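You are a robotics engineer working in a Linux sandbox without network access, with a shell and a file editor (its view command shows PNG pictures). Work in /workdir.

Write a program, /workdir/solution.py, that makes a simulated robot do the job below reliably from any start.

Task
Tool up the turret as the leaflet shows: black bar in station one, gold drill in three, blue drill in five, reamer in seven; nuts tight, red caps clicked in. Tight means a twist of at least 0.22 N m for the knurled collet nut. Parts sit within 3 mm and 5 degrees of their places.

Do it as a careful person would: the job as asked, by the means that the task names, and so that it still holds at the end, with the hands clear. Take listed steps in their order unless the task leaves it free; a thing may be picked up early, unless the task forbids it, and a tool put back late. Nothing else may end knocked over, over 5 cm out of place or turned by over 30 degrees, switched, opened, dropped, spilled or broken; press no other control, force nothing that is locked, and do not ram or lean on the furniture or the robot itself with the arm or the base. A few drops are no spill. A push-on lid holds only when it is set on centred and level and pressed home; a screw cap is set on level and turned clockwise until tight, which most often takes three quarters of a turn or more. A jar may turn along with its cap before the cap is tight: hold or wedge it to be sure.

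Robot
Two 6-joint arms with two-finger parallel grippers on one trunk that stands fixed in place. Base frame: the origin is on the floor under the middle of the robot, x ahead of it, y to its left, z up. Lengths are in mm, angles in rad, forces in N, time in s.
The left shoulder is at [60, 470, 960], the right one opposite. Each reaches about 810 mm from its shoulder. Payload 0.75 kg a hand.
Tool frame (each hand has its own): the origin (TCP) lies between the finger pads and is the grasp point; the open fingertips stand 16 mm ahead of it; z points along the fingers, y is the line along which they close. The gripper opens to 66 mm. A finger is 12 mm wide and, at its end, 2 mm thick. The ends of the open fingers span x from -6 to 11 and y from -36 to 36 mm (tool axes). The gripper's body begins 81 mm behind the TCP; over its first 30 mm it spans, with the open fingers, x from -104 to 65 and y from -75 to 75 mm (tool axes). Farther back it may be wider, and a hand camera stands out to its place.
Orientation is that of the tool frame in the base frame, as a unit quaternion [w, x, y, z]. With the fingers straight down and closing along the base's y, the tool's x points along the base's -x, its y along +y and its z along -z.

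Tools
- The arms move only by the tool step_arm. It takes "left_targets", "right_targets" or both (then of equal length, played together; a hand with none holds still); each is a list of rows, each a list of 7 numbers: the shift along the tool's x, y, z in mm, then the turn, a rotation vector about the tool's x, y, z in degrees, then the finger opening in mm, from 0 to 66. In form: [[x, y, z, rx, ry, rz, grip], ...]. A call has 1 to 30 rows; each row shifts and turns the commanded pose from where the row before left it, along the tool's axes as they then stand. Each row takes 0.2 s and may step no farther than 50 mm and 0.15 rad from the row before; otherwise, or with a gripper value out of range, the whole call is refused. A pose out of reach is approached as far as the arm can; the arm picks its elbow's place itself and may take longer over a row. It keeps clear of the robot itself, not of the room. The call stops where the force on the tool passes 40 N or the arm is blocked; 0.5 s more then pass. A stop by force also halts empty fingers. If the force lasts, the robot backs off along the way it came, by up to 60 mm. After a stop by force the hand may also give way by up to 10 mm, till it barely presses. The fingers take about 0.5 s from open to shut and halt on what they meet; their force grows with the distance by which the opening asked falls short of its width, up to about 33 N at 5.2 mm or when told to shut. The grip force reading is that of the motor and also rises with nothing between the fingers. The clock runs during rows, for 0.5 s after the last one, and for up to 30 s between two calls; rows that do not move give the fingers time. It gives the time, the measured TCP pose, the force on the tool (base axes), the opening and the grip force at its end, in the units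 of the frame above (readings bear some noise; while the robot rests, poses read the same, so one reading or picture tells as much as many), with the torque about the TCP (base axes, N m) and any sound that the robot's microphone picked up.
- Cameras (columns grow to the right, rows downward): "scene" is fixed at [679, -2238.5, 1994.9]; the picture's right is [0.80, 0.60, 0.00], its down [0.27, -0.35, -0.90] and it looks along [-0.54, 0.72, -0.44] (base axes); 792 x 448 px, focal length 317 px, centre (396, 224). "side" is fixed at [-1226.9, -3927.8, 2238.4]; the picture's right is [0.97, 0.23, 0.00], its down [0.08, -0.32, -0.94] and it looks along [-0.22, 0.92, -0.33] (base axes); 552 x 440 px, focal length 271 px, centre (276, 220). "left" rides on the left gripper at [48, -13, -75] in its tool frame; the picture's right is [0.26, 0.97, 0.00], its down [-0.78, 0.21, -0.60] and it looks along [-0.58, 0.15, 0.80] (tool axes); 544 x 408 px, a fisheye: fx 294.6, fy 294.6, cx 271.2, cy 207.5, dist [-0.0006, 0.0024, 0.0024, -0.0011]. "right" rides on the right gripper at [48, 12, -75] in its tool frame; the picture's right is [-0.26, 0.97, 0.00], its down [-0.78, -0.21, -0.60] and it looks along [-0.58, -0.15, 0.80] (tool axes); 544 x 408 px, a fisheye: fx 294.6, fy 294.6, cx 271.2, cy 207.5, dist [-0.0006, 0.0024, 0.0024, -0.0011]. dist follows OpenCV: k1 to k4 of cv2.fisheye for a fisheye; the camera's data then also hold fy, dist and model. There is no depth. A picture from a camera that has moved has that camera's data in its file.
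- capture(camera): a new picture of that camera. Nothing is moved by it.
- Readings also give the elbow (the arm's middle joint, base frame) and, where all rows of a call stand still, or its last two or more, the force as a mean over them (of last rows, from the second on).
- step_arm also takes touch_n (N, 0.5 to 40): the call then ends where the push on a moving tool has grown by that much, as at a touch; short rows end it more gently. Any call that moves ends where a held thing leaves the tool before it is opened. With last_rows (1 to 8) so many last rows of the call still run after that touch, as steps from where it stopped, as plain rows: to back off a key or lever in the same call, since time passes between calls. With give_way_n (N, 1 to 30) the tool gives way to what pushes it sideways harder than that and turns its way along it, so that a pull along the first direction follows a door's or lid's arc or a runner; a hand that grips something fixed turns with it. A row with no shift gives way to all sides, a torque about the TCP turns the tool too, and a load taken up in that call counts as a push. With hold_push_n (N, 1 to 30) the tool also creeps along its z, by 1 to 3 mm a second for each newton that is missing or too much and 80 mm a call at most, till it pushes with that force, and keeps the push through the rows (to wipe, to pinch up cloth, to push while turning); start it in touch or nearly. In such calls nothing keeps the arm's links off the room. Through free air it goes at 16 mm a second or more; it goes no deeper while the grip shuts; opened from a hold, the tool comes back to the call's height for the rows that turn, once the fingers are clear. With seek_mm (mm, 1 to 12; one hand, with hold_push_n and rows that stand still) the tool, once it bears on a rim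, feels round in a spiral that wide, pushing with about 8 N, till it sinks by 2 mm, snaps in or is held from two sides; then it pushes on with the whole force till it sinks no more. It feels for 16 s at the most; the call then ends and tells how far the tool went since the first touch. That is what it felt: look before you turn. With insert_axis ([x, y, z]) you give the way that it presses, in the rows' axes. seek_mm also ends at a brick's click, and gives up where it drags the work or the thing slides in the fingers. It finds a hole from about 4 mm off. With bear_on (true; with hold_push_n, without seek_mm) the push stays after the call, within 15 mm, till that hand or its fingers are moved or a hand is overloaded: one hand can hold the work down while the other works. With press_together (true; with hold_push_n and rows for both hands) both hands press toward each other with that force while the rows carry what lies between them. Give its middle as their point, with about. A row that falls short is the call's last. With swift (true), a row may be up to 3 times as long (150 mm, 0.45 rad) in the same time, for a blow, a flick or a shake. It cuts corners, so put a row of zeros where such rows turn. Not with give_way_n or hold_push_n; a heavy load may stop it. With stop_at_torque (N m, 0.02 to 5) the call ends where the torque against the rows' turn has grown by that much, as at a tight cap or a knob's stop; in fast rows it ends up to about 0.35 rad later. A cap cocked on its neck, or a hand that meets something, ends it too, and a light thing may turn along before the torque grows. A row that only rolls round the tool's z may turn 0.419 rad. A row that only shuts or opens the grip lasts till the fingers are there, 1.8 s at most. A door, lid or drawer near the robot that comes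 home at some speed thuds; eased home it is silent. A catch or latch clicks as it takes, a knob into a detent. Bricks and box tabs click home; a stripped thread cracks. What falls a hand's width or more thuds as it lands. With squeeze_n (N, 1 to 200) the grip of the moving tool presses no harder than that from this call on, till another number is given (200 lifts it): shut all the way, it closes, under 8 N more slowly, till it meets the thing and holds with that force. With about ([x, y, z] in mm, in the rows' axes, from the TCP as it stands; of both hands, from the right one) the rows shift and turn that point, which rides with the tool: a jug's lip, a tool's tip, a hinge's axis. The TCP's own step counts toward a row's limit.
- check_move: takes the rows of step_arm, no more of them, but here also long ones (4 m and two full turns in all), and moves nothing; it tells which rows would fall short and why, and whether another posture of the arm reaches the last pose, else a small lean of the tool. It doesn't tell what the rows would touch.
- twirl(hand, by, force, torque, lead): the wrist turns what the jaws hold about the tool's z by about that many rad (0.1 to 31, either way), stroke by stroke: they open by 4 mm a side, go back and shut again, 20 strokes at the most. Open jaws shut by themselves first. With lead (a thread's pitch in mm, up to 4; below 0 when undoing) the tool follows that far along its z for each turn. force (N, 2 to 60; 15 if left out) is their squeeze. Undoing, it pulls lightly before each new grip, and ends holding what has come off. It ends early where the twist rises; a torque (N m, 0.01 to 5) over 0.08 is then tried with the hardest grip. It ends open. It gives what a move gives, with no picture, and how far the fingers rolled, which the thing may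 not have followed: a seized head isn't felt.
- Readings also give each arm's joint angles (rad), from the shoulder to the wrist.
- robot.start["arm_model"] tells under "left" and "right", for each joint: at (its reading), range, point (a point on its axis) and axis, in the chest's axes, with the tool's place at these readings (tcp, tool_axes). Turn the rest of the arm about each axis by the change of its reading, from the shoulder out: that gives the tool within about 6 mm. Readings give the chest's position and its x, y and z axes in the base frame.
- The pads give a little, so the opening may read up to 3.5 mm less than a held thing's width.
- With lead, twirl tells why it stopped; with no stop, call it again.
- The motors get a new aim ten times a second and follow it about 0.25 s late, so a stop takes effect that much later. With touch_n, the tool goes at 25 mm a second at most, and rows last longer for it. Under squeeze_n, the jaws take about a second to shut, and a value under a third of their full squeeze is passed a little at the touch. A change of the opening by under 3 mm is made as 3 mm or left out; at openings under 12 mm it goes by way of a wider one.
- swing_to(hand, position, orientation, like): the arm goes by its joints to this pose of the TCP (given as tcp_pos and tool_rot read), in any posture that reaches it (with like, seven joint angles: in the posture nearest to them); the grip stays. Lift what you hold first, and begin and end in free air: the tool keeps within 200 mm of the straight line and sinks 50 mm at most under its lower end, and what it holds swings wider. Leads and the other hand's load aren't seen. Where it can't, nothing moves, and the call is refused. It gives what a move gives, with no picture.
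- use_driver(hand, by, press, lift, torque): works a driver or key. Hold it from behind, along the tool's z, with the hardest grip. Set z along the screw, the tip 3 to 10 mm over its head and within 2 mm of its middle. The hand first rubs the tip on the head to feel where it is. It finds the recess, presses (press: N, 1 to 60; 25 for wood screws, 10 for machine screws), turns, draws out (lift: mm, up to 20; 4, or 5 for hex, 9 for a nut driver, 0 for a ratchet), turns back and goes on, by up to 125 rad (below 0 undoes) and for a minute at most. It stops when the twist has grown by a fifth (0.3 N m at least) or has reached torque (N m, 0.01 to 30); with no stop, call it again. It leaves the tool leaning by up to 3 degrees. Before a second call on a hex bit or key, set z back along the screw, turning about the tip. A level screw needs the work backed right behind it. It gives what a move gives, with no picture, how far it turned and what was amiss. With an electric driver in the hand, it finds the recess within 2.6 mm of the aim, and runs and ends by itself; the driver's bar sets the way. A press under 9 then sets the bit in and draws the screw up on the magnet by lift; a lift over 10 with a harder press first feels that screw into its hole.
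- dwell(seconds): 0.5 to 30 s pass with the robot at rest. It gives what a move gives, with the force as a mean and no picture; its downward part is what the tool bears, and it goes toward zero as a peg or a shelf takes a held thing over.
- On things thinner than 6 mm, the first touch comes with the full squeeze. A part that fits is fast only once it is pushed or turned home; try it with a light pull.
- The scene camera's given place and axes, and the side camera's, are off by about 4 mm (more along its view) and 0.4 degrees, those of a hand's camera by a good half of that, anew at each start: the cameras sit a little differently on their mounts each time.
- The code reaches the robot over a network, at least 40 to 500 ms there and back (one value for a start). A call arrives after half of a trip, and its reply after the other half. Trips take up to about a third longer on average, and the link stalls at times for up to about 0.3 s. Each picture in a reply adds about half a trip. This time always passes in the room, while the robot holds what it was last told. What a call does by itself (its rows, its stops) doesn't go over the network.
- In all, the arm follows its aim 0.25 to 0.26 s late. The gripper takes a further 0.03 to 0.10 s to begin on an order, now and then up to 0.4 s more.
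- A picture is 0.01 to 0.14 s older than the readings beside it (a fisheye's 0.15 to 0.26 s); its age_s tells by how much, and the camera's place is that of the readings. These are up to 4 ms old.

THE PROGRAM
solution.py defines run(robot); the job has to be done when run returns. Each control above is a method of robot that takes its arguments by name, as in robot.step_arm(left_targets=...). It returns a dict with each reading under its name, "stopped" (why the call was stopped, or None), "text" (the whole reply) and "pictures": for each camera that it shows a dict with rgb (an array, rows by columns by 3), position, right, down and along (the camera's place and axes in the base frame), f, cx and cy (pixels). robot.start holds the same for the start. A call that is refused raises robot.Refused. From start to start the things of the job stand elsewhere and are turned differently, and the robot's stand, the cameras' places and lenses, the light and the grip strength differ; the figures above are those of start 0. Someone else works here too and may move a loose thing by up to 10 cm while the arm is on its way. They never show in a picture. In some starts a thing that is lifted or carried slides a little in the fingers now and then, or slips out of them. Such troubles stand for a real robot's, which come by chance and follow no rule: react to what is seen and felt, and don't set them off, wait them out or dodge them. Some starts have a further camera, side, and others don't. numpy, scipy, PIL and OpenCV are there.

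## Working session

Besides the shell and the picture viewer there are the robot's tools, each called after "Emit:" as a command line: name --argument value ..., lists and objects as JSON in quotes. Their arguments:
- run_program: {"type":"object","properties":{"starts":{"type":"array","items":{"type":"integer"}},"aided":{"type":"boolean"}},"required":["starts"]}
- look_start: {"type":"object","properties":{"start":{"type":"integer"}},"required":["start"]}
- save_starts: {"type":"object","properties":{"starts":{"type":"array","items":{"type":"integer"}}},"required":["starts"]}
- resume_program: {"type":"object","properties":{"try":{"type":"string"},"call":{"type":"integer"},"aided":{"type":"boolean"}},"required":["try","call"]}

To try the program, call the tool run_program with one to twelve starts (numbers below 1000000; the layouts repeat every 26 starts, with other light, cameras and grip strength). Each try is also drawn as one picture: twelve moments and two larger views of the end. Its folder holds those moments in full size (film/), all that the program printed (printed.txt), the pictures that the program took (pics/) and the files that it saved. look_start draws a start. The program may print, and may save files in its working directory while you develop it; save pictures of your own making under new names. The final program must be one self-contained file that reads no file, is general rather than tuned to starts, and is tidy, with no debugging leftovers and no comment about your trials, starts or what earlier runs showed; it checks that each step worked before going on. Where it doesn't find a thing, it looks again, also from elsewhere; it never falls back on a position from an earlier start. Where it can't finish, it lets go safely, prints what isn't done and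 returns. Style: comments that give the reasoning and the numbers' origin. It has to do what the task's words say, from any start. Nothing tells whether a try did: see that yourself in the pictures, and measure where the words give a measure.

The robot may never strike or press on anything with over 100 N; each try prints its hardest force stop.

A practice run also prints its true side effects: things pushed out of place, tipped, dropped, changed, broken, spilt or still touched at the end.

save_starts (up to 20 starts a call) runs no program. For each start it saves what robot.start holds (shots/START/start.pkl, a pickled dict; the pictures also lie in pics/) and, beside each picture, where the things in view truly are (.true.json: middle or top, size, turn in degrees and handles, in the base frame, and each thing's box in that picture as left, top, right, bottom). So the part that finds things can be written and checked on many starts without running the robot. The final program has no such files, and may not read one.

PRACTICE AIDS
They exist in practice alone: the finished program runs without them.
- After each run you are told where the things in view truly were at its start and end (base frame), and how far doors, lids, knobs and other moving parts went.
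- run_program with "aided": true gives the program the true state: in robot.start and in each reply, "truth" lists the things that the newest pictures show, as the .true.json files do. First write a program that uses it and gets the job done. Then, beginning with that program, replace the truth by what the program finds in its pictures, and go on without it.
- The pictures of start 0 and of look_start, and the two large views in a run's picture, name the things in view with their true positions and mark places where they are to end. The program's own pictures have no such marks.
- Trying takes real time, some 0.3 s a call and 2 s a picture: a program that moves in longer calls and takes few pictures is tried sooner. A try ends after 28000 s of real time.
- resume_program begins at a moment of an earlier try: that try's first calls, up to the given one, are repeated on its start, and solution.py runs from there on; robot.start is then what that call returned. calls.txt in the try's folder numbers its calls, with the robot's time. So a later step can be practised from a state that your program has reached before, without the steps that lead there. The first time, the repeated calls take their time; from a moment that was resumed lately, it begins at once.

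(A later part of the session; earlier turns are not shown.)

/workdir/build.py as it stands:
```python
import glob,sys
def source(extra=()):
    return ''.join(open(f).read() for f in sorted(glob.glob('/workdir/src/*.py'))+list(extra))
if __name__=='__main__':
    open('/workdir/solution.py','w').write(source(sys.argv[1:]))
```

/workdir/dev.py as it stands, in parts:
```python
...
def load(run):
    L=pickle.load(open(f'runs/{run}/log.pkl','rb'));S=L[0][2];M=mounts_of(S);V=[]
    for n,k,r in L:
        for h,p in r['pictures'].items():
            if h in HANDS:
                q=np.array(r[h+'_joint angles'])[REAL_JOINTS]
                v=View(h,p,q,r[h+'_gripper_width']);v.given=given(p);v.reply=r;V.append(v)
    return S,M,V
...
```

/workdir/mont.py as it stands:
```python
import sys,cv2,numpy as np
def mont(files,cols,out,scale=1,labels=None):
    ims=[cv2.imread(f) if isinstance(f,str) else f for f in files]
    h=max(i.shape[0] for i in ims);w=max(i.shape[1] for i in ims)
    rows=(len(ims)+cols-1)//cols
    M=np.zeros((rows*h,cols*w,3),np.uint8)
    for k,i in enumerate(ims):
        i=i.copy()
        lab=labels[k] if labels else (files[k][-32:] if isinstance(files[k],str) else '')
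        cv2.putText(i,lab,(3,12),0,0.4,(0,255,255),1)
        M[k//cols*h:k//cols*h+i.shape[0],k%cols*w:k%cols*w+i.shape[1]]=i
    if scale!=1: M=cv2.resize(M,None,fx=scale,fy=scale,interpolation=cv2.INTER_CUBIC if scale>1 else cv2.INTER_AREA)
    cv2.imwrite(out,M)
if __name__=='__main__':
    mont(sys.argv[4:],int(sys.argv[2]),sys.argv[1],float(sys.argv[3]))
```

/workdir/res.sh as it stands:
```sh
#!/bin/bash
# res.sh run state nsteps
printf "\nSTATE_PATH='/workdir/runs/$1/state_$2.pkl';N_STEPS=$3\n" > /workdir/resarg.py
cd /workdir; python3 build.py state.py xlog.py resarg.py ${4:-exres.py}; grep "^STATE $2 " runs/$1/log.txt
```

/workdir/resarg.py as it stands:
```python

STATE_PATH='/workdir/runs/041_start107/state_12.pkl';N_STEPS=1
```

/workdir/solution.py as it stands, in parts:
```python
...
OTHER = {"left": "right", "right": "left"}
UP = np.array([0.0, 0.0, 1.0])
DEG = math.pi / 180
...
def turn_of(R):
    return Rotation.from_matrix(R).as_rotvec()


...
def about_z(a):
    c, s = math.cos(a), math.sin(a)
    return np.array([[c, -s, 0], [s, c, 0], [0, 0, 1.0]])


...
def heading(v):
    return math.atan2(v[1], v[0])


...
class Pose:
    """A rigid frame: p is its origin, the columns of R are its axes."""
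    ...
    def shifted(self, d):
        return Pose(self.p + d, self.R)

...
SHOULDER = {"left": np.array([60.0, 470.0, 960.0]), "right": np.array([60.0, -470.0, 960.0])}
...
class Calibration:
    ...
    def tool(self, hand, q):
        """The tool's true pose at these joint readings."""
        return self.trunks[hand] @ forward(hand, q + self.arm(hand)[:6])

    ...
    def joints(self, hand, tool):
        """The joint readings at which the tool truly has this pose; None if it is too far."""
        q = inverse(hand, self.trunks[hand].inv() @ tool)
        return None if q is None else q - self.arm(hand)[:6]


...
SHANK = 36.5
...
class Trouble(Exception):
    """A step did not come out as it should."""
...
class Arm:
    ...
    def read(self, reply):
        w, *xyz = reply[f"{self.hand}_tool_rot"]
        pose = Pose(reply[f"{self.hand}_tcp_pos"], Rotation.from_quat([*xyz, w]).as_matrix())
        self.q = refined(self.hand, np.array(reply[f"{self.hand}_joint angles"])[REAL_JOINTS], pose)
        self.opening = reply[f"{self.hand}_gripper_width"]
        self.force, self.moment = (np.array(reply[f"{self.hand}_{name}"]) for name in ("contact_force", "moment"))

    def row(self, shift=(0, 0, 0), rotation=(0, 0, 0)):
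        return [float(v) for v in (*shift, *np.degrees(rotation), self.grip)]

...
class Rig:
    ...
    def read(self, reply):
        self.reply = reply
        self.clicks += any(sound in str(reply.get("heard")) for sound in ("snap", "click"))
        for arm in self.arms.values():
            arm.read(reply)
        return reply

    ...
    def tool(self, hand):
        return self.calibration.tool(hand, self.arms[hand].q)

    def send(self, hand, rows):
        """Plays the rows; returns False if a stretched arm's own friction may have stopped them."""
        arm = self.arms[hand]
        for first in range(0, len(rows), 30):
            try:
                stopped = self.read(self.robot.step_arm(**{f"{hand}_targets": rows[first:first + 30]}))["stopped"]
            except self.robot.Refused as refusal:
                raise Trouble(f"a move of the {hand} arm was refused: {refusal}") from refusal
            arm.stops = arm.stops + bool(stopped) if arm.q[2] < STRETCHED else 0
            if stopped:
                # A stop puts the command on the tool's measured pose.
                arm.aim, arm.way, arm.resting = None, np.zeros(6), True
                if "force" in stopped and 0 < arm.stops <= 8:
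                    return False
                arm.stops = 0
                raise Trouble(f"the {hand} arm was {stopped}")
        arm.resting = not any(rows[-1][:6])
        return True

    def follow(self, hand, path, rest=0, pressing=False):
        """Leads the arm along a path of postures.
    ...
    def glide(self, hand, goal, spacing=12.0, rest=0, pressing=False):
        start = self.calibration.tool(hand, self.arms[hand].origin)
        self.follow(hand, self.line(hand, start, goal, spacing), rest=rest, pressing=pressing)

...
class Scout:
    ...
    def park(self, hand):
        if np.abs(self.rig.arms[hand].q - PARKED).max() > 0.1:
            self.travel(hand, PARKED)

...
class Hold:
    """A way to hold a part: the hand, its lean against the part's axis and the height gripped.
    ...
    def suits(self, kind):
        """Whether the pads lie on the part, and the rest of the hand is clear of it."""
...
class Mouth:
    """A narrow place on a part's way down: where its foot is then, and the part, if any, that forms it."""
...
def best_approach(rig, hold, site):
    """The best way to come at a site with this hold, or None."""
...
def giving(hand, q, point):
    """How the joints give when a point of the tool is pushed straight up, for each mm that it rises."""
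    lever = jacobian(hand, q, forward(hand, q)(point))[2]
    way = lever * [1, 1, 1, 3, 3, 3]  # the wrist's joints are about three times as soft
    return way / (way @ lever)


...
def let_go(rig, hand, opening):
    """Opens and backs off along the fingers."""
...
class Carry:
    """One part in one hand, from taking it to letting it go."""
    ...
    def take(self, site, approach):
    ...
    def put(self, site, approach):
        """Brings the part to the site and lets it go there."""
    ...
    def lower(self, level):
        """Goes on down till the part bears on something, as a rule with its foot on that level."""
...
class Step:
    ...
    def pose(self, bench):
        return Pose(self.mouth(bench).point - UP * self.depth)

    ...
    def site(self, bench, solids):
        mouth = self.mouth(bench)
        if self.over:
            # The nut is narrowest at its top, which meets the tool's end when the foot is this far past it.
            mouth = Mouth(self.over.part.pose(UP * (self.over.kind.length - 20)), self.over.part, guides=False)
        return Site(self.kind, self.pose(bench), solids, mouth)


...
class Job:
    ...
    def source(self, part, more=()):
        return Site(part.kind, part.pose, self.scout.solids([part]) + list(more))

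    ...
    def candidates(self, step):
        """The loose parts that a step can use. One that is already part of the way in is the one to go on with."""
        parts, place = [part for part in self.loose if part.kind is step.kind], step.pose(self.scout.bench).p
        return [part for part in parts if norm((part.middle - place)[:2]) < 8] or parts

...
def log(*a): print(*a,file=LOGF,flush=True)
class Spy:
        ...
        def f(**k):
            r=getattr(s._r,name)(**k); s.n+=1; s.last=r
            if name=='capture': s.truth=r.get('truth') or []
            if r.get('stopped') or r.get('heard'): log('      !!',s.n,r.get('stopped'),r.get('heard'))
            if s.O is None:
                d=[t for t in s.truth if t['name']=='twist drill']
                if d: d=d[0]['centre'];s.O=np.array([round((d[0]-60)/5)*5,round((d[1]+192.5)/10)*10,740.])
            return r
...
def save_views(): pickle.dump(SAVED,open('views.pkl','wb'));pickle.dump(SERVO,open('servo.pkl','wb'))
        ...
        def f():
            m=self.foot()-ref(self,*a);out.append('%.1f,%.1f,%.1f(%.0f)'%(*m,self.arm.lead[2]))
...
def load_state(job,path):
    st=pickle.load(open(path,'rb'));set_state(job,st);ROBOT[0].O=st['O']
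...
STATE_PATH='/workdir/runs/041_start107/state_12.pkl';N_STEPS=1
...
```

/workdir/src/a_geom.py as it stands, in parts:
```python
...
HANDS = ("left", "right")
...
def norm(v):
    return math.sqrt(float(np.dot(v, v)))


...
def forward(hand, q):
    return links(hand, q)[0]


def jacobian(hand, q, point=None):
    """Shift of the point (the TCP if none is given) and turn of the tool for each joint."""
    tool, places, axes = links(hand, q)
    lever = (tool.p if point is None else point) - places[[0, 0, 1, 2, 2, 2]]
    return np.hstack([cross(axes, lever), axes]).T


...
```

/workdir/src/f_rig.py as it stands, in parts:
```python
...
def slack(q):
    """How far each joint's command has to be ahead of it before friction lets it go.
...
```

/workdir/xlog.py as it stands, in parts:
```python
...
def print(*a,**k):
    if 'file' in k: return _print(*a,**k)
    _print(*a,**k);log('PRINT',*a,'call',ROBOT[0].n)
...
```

```bash
cd /workdir && cat runs/043_start107/printed.txt | tail -5 | cut -c1-200; grep -E "^JT|^no|lower|!!|confirm" runs/043_start107/log.txt | cut -c1-220
```

```text
  confirm v [0, 1] [1, 1] a0.60 c1.00 d [ 2.1 -1.1  0.1] 
      !! 20 stopped in row 1 (left hand): the force on the tool passed its limit at 40 N (the readings are from after the stop); the commanded pose is now the measured one None
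JT 40 48 cost 0.6 [ 0.5  0.9  1.1  0.7  0.9 -1.6] the left arm was stopped in row 1 (left hand): the force on  0(-10) 1(-12) 1(-16) 4(-15) 4(-20) 3(-23) 3(-25) 3(-30) 0(-3)
   lower None 0.0,0.0,0.5(0) 0.0,0.0,0.4(-3) 0.0,0.0,0.3(-6) F [ 3.1 -1.2  2. ] lead [-0.5  0.5 -5.8] call 22
  confirm v [2, 3] [1, 1] a0.59 c1.00 d [ 1.  -1.1 -0. ] 
      !! 46 stopped in row 1 (left hand): the force on the tool passed its limit at 40 N (the readings are from after the stop); the commanded pose is now the measured one None
JT 50 48 cost 0.8 [ 0.4  0.9  1.2  1.   1.  -1.8] the left arm was stopped in row 1 (left hand): the force on  0(-9) 0(-13) 1(-16) 3(-17) 3(-20) 3(-24) 4(-27) 4(-30) 2(-3)
   lower None 0.0,0.0,1.6(0) 0.0,0.0,0.3(-2) 0.0,0.0,0.3(-5) 0.0,0.0,0.0(-7) F [-5.5  4.1  5.4] lead [-0.3  0.5 -7.4] call 49
  confirm v [4, 5] [1, 1] a0.63 c1.00 d [ 2.2 -1.7  0.4] 
      !! 71 stopped in row 1 (left hand): the force on the tool passed its limit at 40 N (the readings are from after the stop); the commanded pose is now the measured one None
JT 60 48 cost 1.0 [ 0.4  0.9  1.3  1.2  1.  -2. ] the left arm was stopped in row 1 (left hand): the force on  0(-12) 1(-13) 6(-11) 15(-19) 14(-24) 12(-2)
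   lower None 0.0,0.0,12.0(0) 0.0,0.0,2.1(-0) 0.0,0.0,0.8(-2) 0.0,0.0,0.8(-5) 0.0,0.0,0.6(-7) F [-8.8  4.4  5.2] lead [-0.5  0.8 -7.4] call 75
  confirm v [6, 7] [1, 1] a0.61 c1.00 d [ 3.3 -1.2  0.6] 
      !! 99 stopped in row 1 (left hand): the force on the tool passed its limit at 40 N (the readings are from after the stop); the commanded pose is now the measured one None
JT 70 48 cost 1.7 [ 0.5  0.8  1.7  2.2  0.8 -2.7] the left arm was stopped in row 1 (left hand): the force on  0(-13) 2(-9) 3(-17) 4(-18) 4(-21) 4(-27) 5(-29) 5(-34) 5(1)
   lower None 0.0,0.0,5.9(0) 0.0,0.0,1.0(-1) 0.0,0.0,0.9(-3) 0.0,0.0,0.8(-6) F [-12.4   8.9   9.7] lead [-0.2  0.1 -5.7] call 102
  confirm v [8, 9] [1, 1] a0.61 c1.00 d [ 1.  -1.4  0. ] 
      !! 124 stopped in row 1 (left hand): the force on the tool passed its limit at 40 N (the readings are from after the stop); the commanded pose is now the measured one None
JT 50 46 cost 0.8 [ 0.4  0.9  1.2  1.   1.  -1.8] the left arm was stopped in row 1 (left hand): the force on  0(-12) 2(-14) 4(-14) 5(-18) 6(-20) 6(-25) 3(-2)
   lower None 0.0,0.0,3.3(0) 0.0,0.0,0.3(-0) 0.0,0.0,0.1(-3) 0.0,0.0,0.1(-6) F [-11.6   5.7   5. ] lead [-0.3  0.5 -5.8] call 127
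  confirm v [10, 11] [1, 1] a0.63 c1.00 d [ 2.3 -1.4  0.2] 
      !! 152 stopped in row 1 (left hand): the force on the tool passed its limit at 40 N (the readings are from after the stop); the commanded pose is now the measured one None
JT 60 46 cost 1.0 [ 0.4  0.9  1.3  1.2  1.  -2. ] the left arm was stopped in row 1 (left hand): the force on  1(-7) 1(-9) 3(-12) 3(-18) 3(-21) 4(-28) 2(-2)
   lower None 0.0,0.0,1.8(0) 0.0,0.0,0.5(-2) 0.0,0.0,0.6(-5) 0.0,0.0,0.5(-8) F [-6.   4.6  5.2] lead [-0.2  0.3 -7.7] call 155
  confirm v [12, 13] [1, 1] a0.62 c1.00 d [ 1.3 -0.7 -0.1] 
      !! 178 stopped in row 1 (left hand): the force on the tool passed its limit at 40 N (the readings are from after the stop); the commanded pose is now the measured one None
JT 50 48 cost 0.8 [ 0.4  0.9  1.2  1.   1.  -1.8] the left arm was stopped in row 1 (left hand): the force on  0(-11) 1(-13) 1(-15) 2(-19) 3(-21) 3(-24) 3(-27) 1(-2)
   lower None 0.0,0.0,1.0(0) 0.0,0.0,-0.2(-2) 0.0,0.0,-0.2(-5) 0.0,0.0,-0.3(-8) F [-6.6  4.2  4.4] lead [-0.2  0.4 -7.7] call 181
  confirm v [14, 15] [1, 1] a0.64 c1.00 d [ 1.6 -1.2 -0.1] 
      !! 206 stopped in row 1 (left hand): the force on the tool passed its limit at 40 N (the readings are from after the stop); the commanded pose is now the measured one None
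JT 50 48 cost 0.8 [ 0.4  0.9  1.2  1.   0.9 -1.8] the left arm was stopped in row 1 (left hand): the force on  0(-9) 2(-12) 4(-14) 6(-16) 6(-19) 5(-22) 5(-26) 2(-2)
   lower None 0.0,0.0,2.3(0) 0.0,0.0,0.2(-1) 0.0,0.0,0.1(-3) 0.0,0.0,0.0(-6) F [-5.1  2.4  4.6] lead [-0.3  0.5 -5.8] call 209
  confirm v [16, 17] [1, 1] a0.62 c1.00 d [ 2.3 -1.4  0.2] 
      !! 231 stopped in row 1 (left hand): the force on the tool passed its limit at 40 N (the readings are from after the stop); the commanded pose is now the measured one None
JT 60 48 cost 1.0 [ 0.4  0.9  1.3  1.2  1.  -2. ] the left arm was stopped in row 1 (left hand): the force on  0(-12) 0(-14) 1(-15) 4(-17) 6(-20) 6(-24) 3(-3)
   lower None 0.0,0.0,3.1(0) 0.0,0.0,0.9(-1) 0.0,0.0,0.3(-2) 0.0,0.0,0.2(-5) F [-4.6  3.1  3.5] lead [-0.1  0.4 -5.2] call 234
```

```bash
cd /workdir && ulimit -v 3000000; cat > t54.py <<'EOF'
from dev import *
import glob
for run in sys.argv[1:]:
    S=pickle.load(open(f'runs/{run}/servo.pkl','rb'));X=[];Y=[]
    def tau(s): 
        J=jacobian(s['hand'],s['q']);J[:3]/=1000;return J.T@np.r_[s['F'],s['M']]
    for a,b in zip(S,S[1:]):
        if b['call']==a['call']+1 and a['hand']==b['hand'] and b['aim'] is None and np.abs(b['q']-b['q0']).max()<.02 and norm(b['F'])>6:
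            X.append(b['goal']-b['q']+b['way']*slack(b['q'])-b['way0']*slack(b['q']));Y.append(tau(a)-tau(b))
    X,Y=np.array(X),np.array(Y);print(run,len(X),'K',[(round((X[:,j]@Y[:,j])/(X[:,j]@X[:,j])),round(np.std(Y[:,j]-X[:,j]*(X[:,j]@Y[:,j])/(X[:,j]@X[:,j])),2)) for j in range(6)])
    # friction: torque reading by way, empty hand, long moves
    for h in HANDS:
        T=np.array([(-tau(s)*np.sign(s['q']-s['q0'])*np.where(np.abs(s['q']-s['q0'])>.02,1,np.nan)) for s in S if not s['load'] and s['hand']==h and s['n']<5 and s['aim'] is None and forward(h,s['q']).p[2]<920])
        if len(T): print('   ',h,'friction',np.nanmedian(T,0))
EOF
python3 t54.py 043_start107 042_start107 041_start107 041_start118 041_start109 041_start112 2>&1 | grep -v -i warn; grep -v swing runs/041_start109/log.txt | grep -n -A3 -B4 -E "PRINT At|PRINT Put" | cut -c1-200
```

```text
043_start107 59 K [(252, np.float64(1.88)), (120, np.float64(1.72)), (290, np.float64(2.44)), (52, np.float64(0.67)), (-37, np.float64(2.1)), (12, np.float64(0.12))]
    left friction [-1.83  1.06  2.62  0.17  2.73  0.12]
042_start107 59 K [(86, np.float64(1.02)), (8, np.float64(1.57)), (384, np.float64(2.33)), (13, np.float64(0.25)), (12, np.float64(2.91)), (7, np.float64(0.09))]
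    left friction [-1.91  0.06  3.31 -0.06  2.55  0.08]
041_start107 77 K [(89, np.float64(0.93)), (120, np.float64(1.44)), (149, np.float64(2.38)), (11, np.float64(0.25)), (76, np.float64(1.71)), (7, np.float64(0.09))]
    left friction [ 0.1   0.25  3.2  -0.15 -0.13  0.05]
    right friction [-0.81  0.75  2.72 -0.18  0.25  0.06]
041_start118 95 K [(25, np.float64(0.94)), (64, np.float64(1.51)), (231, np.float64(2.23)), (10, np.float64(0.22)), (59, np.float64(2.08)), (11, np.float64(0.09))]
    left friction [ 0.06  0.6   3.06 -0.1   0.11  0.07]
    right friction [ 0.13  0.12  2.99 -0.02  0.13  0.12]
041_start109 82 K [(95, np.float64(1.08)), (61, np.float64(1.97)), (258, np.float64(2.67)), (-5, np.float64(0.29)), (16, np.float64(2.55)), (8, np.float64(0.09))]
    left friction [ 0.02  0.78  2.83 -0.09 -0.1   0.05]
    right friction [ 0.01  0.56  2.9  -0.11  0.15  0.02]
041_start112 69 K [(67, np.float64(0.89)), (95, np.float64(1.29)), (250, np.float64(2.02)), (8, np.float64(0.32)), (91, np.float64(1.86)), (9, np.float64(0.06))]
    left friction [ 0.24  0.3   3.61 -0.1  -0.41  0.08]
    right friction [-0.2   0.57  2.67 -0.2   0.7   0.07]
75-STATE 5 call 324 t 507.7
76-DO the collet holder of station 3 3 f 0
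77-TAKE collet holder left lean 40 h65 spin 90 open 48 cost 0.5 [ 50.1 356.2  -0.4] lift 22.0 call 324 t 507.7
78-  confirm v [61, 62] [1, 1] a0.38 c1.00 d [-0.2 -0.   0.2] T[-87.9  11.9 -14.5] t90/0 y-98
79:PRINT At the collet holder of station 3: the fingers did not close on the collet holder. call 333
80-REVIEW red2 0.77/291 red4 0.80/551 red6 0.81/561 red8 0.77/429 col7 0.71/501
81-STOCK missing [] odd [('collet holder', array([-39., 368.,  23.]), 90)] call 374
82-STATE 6 call 374 t 582.4
--
195-  look v132 a0.69 n150 dfoot [ 1.  -0.2 -1. ] dax 0.9 corr [0.2 0.1 0.6] T[-0.5  0.6  0.5] t0/1 y170
196-   feel_down True 2.0,0.4,16.6(0) 1.8,0.4,12.9(-1) 1.6,0.7,8.4(0) 1.0,1.7,4.3(1) 1.3,1.7,3.0(-1) 2.1,1.3,3.0(-3) 2.5,1.1,3.4(-5) 1.7,1.1,-0.1(-4) 0.3,-0.5,-3.0(0) 0.4,-0.7,-2.8(-3) 0.3,-0.4,-5.9(-
197-   lower None 0.3,-0.4,30.6(0) 1.8,-1.2,28.2(-8) 2.5,-2.1,24.9(-14) 4.0,-3.4,19.8(-19) 4.6,-3.6,12.2(-2) 6.0,-3.8,11.4(-9) 6.1,-3.8,11.2(-12) 6.4,-3.9,10.9(-15) 6.4,-4.0,10.6(-17) F [-9.9  9.  16.
198-      !! 995 stopped in row 1 (left hand): the force on the tool passed its limit at 40 N (the readings are from after the stop); the commanded pose is now the measured one None
199:PRINT At the boring holder of station 5: the boring holder does not come up. call 1000
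200-      !! 1002 stopped in row 1 (left hand): the force on the tool passed its limit at 40 N (the readings are from after the stop); the commanded pose is now the measured one None
201-      !! 1008 stopped in row 1 (left hand): the force on the tool passed its limit at 40 N (the readings are from after the stop); the commanded pose is now the measured one None
202:PRINT Putting down the boring holder: the boring holder does not come up. call 1013
203-  look v133 a0.68 n152 dfoot [-5.6  3.4  0.1] dax 5.9 corr [0.2 0.1 0.5] T[ 0.2 -0.   0. ] t2/1 y166
204- PUT [-120.  150.    0.] spin 170 cost 0.2 lift 22.0 w 44.1 call 1017
205-  look v134(free) a0.71 n154 dfoot [1.3 0.1 0.5] dax 0.7 corr [0. 0. 0.] T[0.2 0.3 0.3] t1/1 y5
--
213-  confirm v [152, 153] [1, 0] a0.74 c0.91 d [-0.2 -0.3 -0. ] T[-0.1  0.3  0.1] t0/0 y6
214-  look v154(free) a0.68 n160 dfoot [-0.  -0.   0.1] dax 0.4 corr [0. 0. 0.] T[-0.1 -0.1  0. ] t0/1 y5
215- PUT [83.  -0.  25.5] spin 330 cost 5.2 lift 62.0 w 44.4 call 1086
216-  look v155 a0.77 n157 dfoot [ 5.7 -2.3 -0.6] dax 5.5 corr [ 0.1 -0.   0.4] T[-0.2  0.3  0.4] t5/5 y164
217:PRINT At the boring holder of station 5: the left arm cannot follow a straight line there. call 1091
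218-  look v156 a0.78 n157 dfoot [ 0.2 -0.1 -0. ] dax 0.2 corr [ 0.2 -0.1  0.2] T[-0.9 -0.   0.3] t5/6 y165
219- PUT [-180.  -90.    0.] spin 300 cost 0.1 lift 22.0 w 44.4 call 1095
220-  look v157 a0.53 n163 dfoot [-1.6  1.5 -2.9] dax 0.8 corr [-0.  0.  0.] T[ 0.3 -0.  -1.4] t1/0 y135
```

```bash
cd /workdir && cat > exjam.py <<'EOF'
OUT=[]
def note(self,start):
    P=self.rig.tool(self.hand);A=about_z(heading(start.p-SHOULDER[self.hand]));d=(P.p-start.p)@A;F=self.arm.force@A
    OUT.append('%.0f,%.0f,%.0f(%.0f,%.0f)r%.1f'%(d[0],d[1],d[2],F[0],F[2],norm(turn_of(P.R@start.R.T))/DEG));return d[2]
def rise_v(self,height):
    rig,hand,arm=self.rig,self.hand,self.arm;start=rig.tool(hand);mode=MODE[0]
    if mode[0]=='give':
        for k in range(mode[4]):
            R=forward(hand,arm.q).R
            r=rig.read(rig.robot.step_arm(**{hand+'_targets':[arm.row(R.T@UP*mode[2])]*mode[3]},give_way_n=mode[1]))
            z=note(self,start)
            if k==0: log('TEXT',r['text'][:300].replace('\n',' | '))
            if r['stopped']: arm.aim=None;raise Trouble('stop')
            if z>40: break
        else: raise Trouble('no rise')
        arm.way=np.zeros(6);arm.aim=None
        rig.glide(hand,start.shifted(UP*height))
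    if mode[0]=='lead':
        # weight first, then aim-based
        q=arm.q.copy();z=0;extra=mode[1]
        for k in range(14):
            z0=z;goal=rig.calibration.joints(hand,start.shifted(UP*(max(z,0)+mode[2])))+extra*giving(hand,q,self.hold.pad)
            rig.follow(hand,[goal],pressing=True);z=note(self,start)
            if z>40: break
            if z-z0<2: extra+=5
        else: raise Trouble('no rise')
        arm.aim=None;rig.glide(hand,start.shifted(UP*height))
MODE=[None]
def run(robot):
    R=Spy(robot);job=Job(R);load_state(job,STATE_PATH);rig=job.rig;sc=job.scout
    step=next(s for s in job.steps if s.ready and not s.done);part=job.candidates(step)[0];home=Pose(part.pose.p)
    hand=HAND;sc.park(OTHER[hand]);old=Carry.rise
    try:
      for lean,h,mode in HOLDS:
        MODE[0]=mode;OUT.clear()
        hold=Hold(hand,lean*DEG,h);part.pose=home;site=job.source(part);site.mouth=Mouth(home.p+UP*SHANK);ap=hold.suits(part.kind) and best_approach(rig,hold,site)
        if not ap: log('no',lean,h);continue
        c=job.carry=Carry(sc,part,hold);Carry.rise=rise_v
        try: c.take(site,ap);r='ok'
        except Trouble as t: r=str(t)[:30]
        Carry.rise=old
        log('JT',lean,h,mode,r,' '.join(OUT))
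        if r=='ok': c.put(site,ap)
        elif c.arm.load:
            c.arm.aim=None
            for _ in range(4):
                if c.arm.force[2]<-12: rig.follow(hand,[c.arm.q-8*giving(hand,c.arm.q,hold.pad)])
            c.lower(home.p[2]);let_go(rig,hand,ap.opening)
    except Trouble as t: print('TROUBLE',t)
    finally: save_views()
EOF
./res.sh 041_start107 12 1 exjam.py; cat >> solution.py <<'EOF'
HAND='left';HOLDS=[(30,80,('give',1,4,15,2)),(50,48,('give',1,4,15,2)),(30,80,('give',3,8,8,2)),(30,80,('lead',14,6)),(50,48,('lead',14,6)),(30,80,('lead',20,3)),(50,48,('lead',20,3)),(40,80,('lead',10,10))]
EOF
```

```text
STATE 12 call 598 t 902.3
```

Emit:
resume_program --try "041_start107" --call 598 --aided true

```text
start 107: the program ran to its end; ended at 1184 s after 234 calls; force stops 5, the hardest at 40 N; side effects: none; picture: runs/044_start107/film.png
truly, at the start (base frame, mm): boring holder middle [440.0, 299.0, 775.0], turned 180.0 degrees; boring holder middle [378.0, 109.0, 775.0], turned 173.0 degrees; reducing sleeve middle [482.0, -414.0, 759.0], turned -146.0 degrees; collet holder middle [363.0, 344.0, 778.0], turned -130.0 degrees; collet holder middle [660.0, 129.0, 778.0], turned -146.0 degrees; spring collet middle [628.0, -424.0, 759.0], turned -170.0 degrees; short spot drill middle [605.0, -338.0, 785.0], turned -90.0 degrees; knurled collet nut middle [564.0, 439.0, 753.0], turned 29.0 degrees; knurled collet nut middle [453.0, 175.0, 753.0], turned 19.0 degrees; blanking cap middle [392.0, -34.0, 754.0], turned -164.0 degrees; blanking cap middle [383.0, -262.0, 754.0], turned -64.0 degrees; blanking cap middle [387.0, -170.0, 754.0], turned -80.0 degrees; blanking cap middle [418.0, -95.0, 754.0],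 turned 11.0 degrees
truly, at the end (base frame, mm): boring holder middle [378.0, 109.0, 775.0], turned 173.0 degrees; collet holder middle [545.0, 103.0, 804.0], turned -122.0 degrees; spring collet middle [545.0, -63.0, 835.0], turned 115.0 degrees; collet holder middle [545.0, -63.0, 804.0], turned -138.0 degrees; twist drill middle [545.0, -62.0, 872.0], turned -77.0 degrees; reamer middle [544.0, 103.0, 867.0], turned -131.0 degrees; knurled collet nut middle [545.0, 103.0, 845.0], turned 7.0 degrees; blanking cap middle [604.0, 79.0, 802.0], turned -179.0 degrees; blanking cap middle [486.0, -39.0, 802.0], turned 115.0 degrees; blanking cap middle [486.0, 79.0, 802.0], turned 115.0 degrees; leaflet middle [839.0, 100.0, 873.0], turned -80.0 degrees
```

```bash
cd /workdir && cat runs/044_start107/printed.txt | tail -5 | cut -c1-200; grep -E "^JT|^no|TEXT|lower" runs/044_start107/log.txt | cut -c1-330
```

```text
TEXT time: 917.3 | left_tcp_pos: [536.0, 98.6, 858.9] | left_tool_rot: [0.223, 0.37, 0.901, -0.047] | left_contact_force: [13.0, -9.0, -31.3] | left_moment: [-0.28, -0.25, -0.02] | left_gripper_width: 40.2 | left_grip_force: 32.9 | left_joint angles: [0.674, 0.695, 0.0, 1.267, -0.052, 0.721, -0.073] | left_elbow: [245.9
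JT 30 80 ('give', 1, 4, 15, 2) stop -7,0,6(16,-31)r4.2 -6,1,6(-1,-3)r4.0
   lower None 0.0,0.0,5.1(0) 0.0,0.0,5.0(-5) 0.0,0.0,4.1(-7) 0.0,0.0,3.8(-10) 0.0,0.0,3.6(-13) 0.0,0.0,3.5(-16) 0.0,0.0,3.5(-19) F [-4.   4.8 14.1] lead [ -2.3   2.1 -18.5] call 18
TEXT time: 949.8 | left_tcp_pos: [533.1, 101.4, 821.2] | left_tool_rot: [0.248, 0.682, 0.635, -0.266] | left_contact_force: [3.9, -3.3, -2.0] | left_moment: [-0.11, 0.11, 0.06] | left_gripper_width: 44.9 | left_grip_force: 33.7 | left_joint angles: [0.45, 0.881, 0.0, 1.162, 0.859, 0.979, -1.651] | left_elbow: [301.8, 35
JT 50 48 ('give', 1, 4, 15, 2) stop 0,0,11(5,-2)r4.3
   lower None 0.0,0.0,10.9(0) 0.0,0.0,2.1(-1) 0.0,0.0,1.9(-3) 0.0,0.0,1.3(-5) F [-8.   3.4  5.3] lead [-0.   0.4 -5.1] call 36
TEXT time: 975.5 | left_tcp_pos: [535.4, 98.7, 856.2] | left_tool_rot: [0.233, 0.367, 0.899, -0.051] | left_contact_force: [4.9, -3.9, 0.3] | left_moment: [0.15, 0.31, -0.05] | left_gripper_width: 40.1 | left_grip_force: 33.1 | left_joint angles: [0.674, 0.688, 0.0, 1.299, -0.052, 0.675, -0.068] | left_elbow: [245.0, 32
JT 30 80 ('give', 3, 8, 8, 2) stop -6,0,4(6,0)r3.0
   lower None 0.0,0.0,3.4(0) 0.0,0.0,3.4(-3) 0.0,0.0,3.4(-6) 0.0,0.0,3.2(-9) 0.0,0.0,3.2(-12) 0.0,0.0,3.1(-15) F [-2.5  1.2 14.8] lead [ -2.2   2.1 -15.1] call 57
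JT 30 80 ('lead', 14, 6) ok -0,0,0(3,-13)r0.2 -0,0,1(7,-15)r0.2 0,-0,5(4,-16)r0.1 0,-0,8(2,-15)r0.3 -0,-0,12(1,-16)r0.3 -1,-0,17(2,-17)r0.4 -1,-0,23(1,-15)r0.4 -0,-0,26(1,-15)r0.3 -1,-0,30(2,-16)r0.5 0,-0,35(2,-15)r0.5 -0,1,41(3,-15)r0.6
   lower None 0.7,-0.6,31.5(0) 1.1,-0.4,21.2(0) 1.4,-0.6,13.0(-2) 1.7,-0.9,1.1(2) 2.4,-1.6,1.0(-3) 3.3,-2.5,0.6(-5) F [-0.1  0.3  3. ] lead [-0.7  1.  -5.4] call 103
JT 50 48 ('lead', 14, 6) the left arm was stopped in ro 0,-0,2(-3,-13)r0.6 -0,-0,3(2,-15)r0.7 0,-0,3(9,-17)r0.6 0,-0,3(11,-20)r0.6 0,-0,3(15,-21)r0.7 0,-0,4(16,-23)r0.7 0,-0,4(25,-26)r0.7 0,-0,5(13,-25)r0.8 1,-0,6(17,-28)r0.9
   lower None 0.0,0.0,6.2(0) 0.0,0.0,0.7(-1) 0.0,0.0,0.6(-3) 0.0,0.0,0.6(-6) F [-13.1   6.2   6. ] lead [-0.3  0.3 -5.9] call 130
JT 30 80 ('lead', 20, 3) the left arm was stopped in ro -0,0,-0(-1,-13)r0.1 0,-0,1(9,-13)r0.1 1,-0,2(2,-17)r0.1 1,-1,3(13,-17)r0.3 2,-1,3(3,-20)r0.4 2,-1,4(10,-22)r0.4
   lower None 0.0,0.0,55.3(0) 0.0,0.0,55.6(-10) 0.0,0.0,56.6(-21) 0.0,0.0,55.4(-29) F [-0.6 -0.9 14.6] lead [ -3.7   7.7 -29.2] call 155
JT 50 48 ('lead', 20, 3) the left arm was stopped in ro -0,-0,0(5,-10)r0.4 0,0,3(12,-16)r0.2 0,0,3(14,-18)r0.3 -0,0,3(14,-20)r0.3 -0,1,5(10,-22)r0.5 0,1,6(6,-22)r0.8 0,1,8(15,-25)r0.9 0,1,8(16,-28)r1.0 0,1,9(19,-30)r1.1
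   lower None 0.0,0.0,7.7(0) 0.0,0.0,0.6(-1) 0.0,0.0,0.6(-3) 0.0,0.0,0.6(-6) F [-11.6   4.7   5.4] lead [-0.3  0.3 -6. ] call 183
JT 40 80 ('lead', 10, 10) ok -0,-0,1(20,-14)r0.3 -1,-0,3(5,-16)r0.4 -1,0,8(10,-14)r0.3 -1,-0,12(0,-16)r0.2 -1,0,17(1,-16)r0.3 -1,-0,21(0,-16)r0.3 -0,-0,24(0,-16)r0.3 -0,0,31(9,-14)r0.3 -0,1,36(1,-15)r0.4 -0,1,41(1,-16)r0.3
   lower None 0.5,-0.6,29.8(0) 0.6,-0.6,19.7(0) 1.0,-0.7,11.8(-2) 1.1,-0.6,3.5(-2) 1.0,-1.3,1.0(-1) 1.7,-2.3,0.8(-3) 2.1,-3.2,0.7(-6) F [-3.3  1.9  4.9] lead [-0.7  1.3 -5.7] call 230
```

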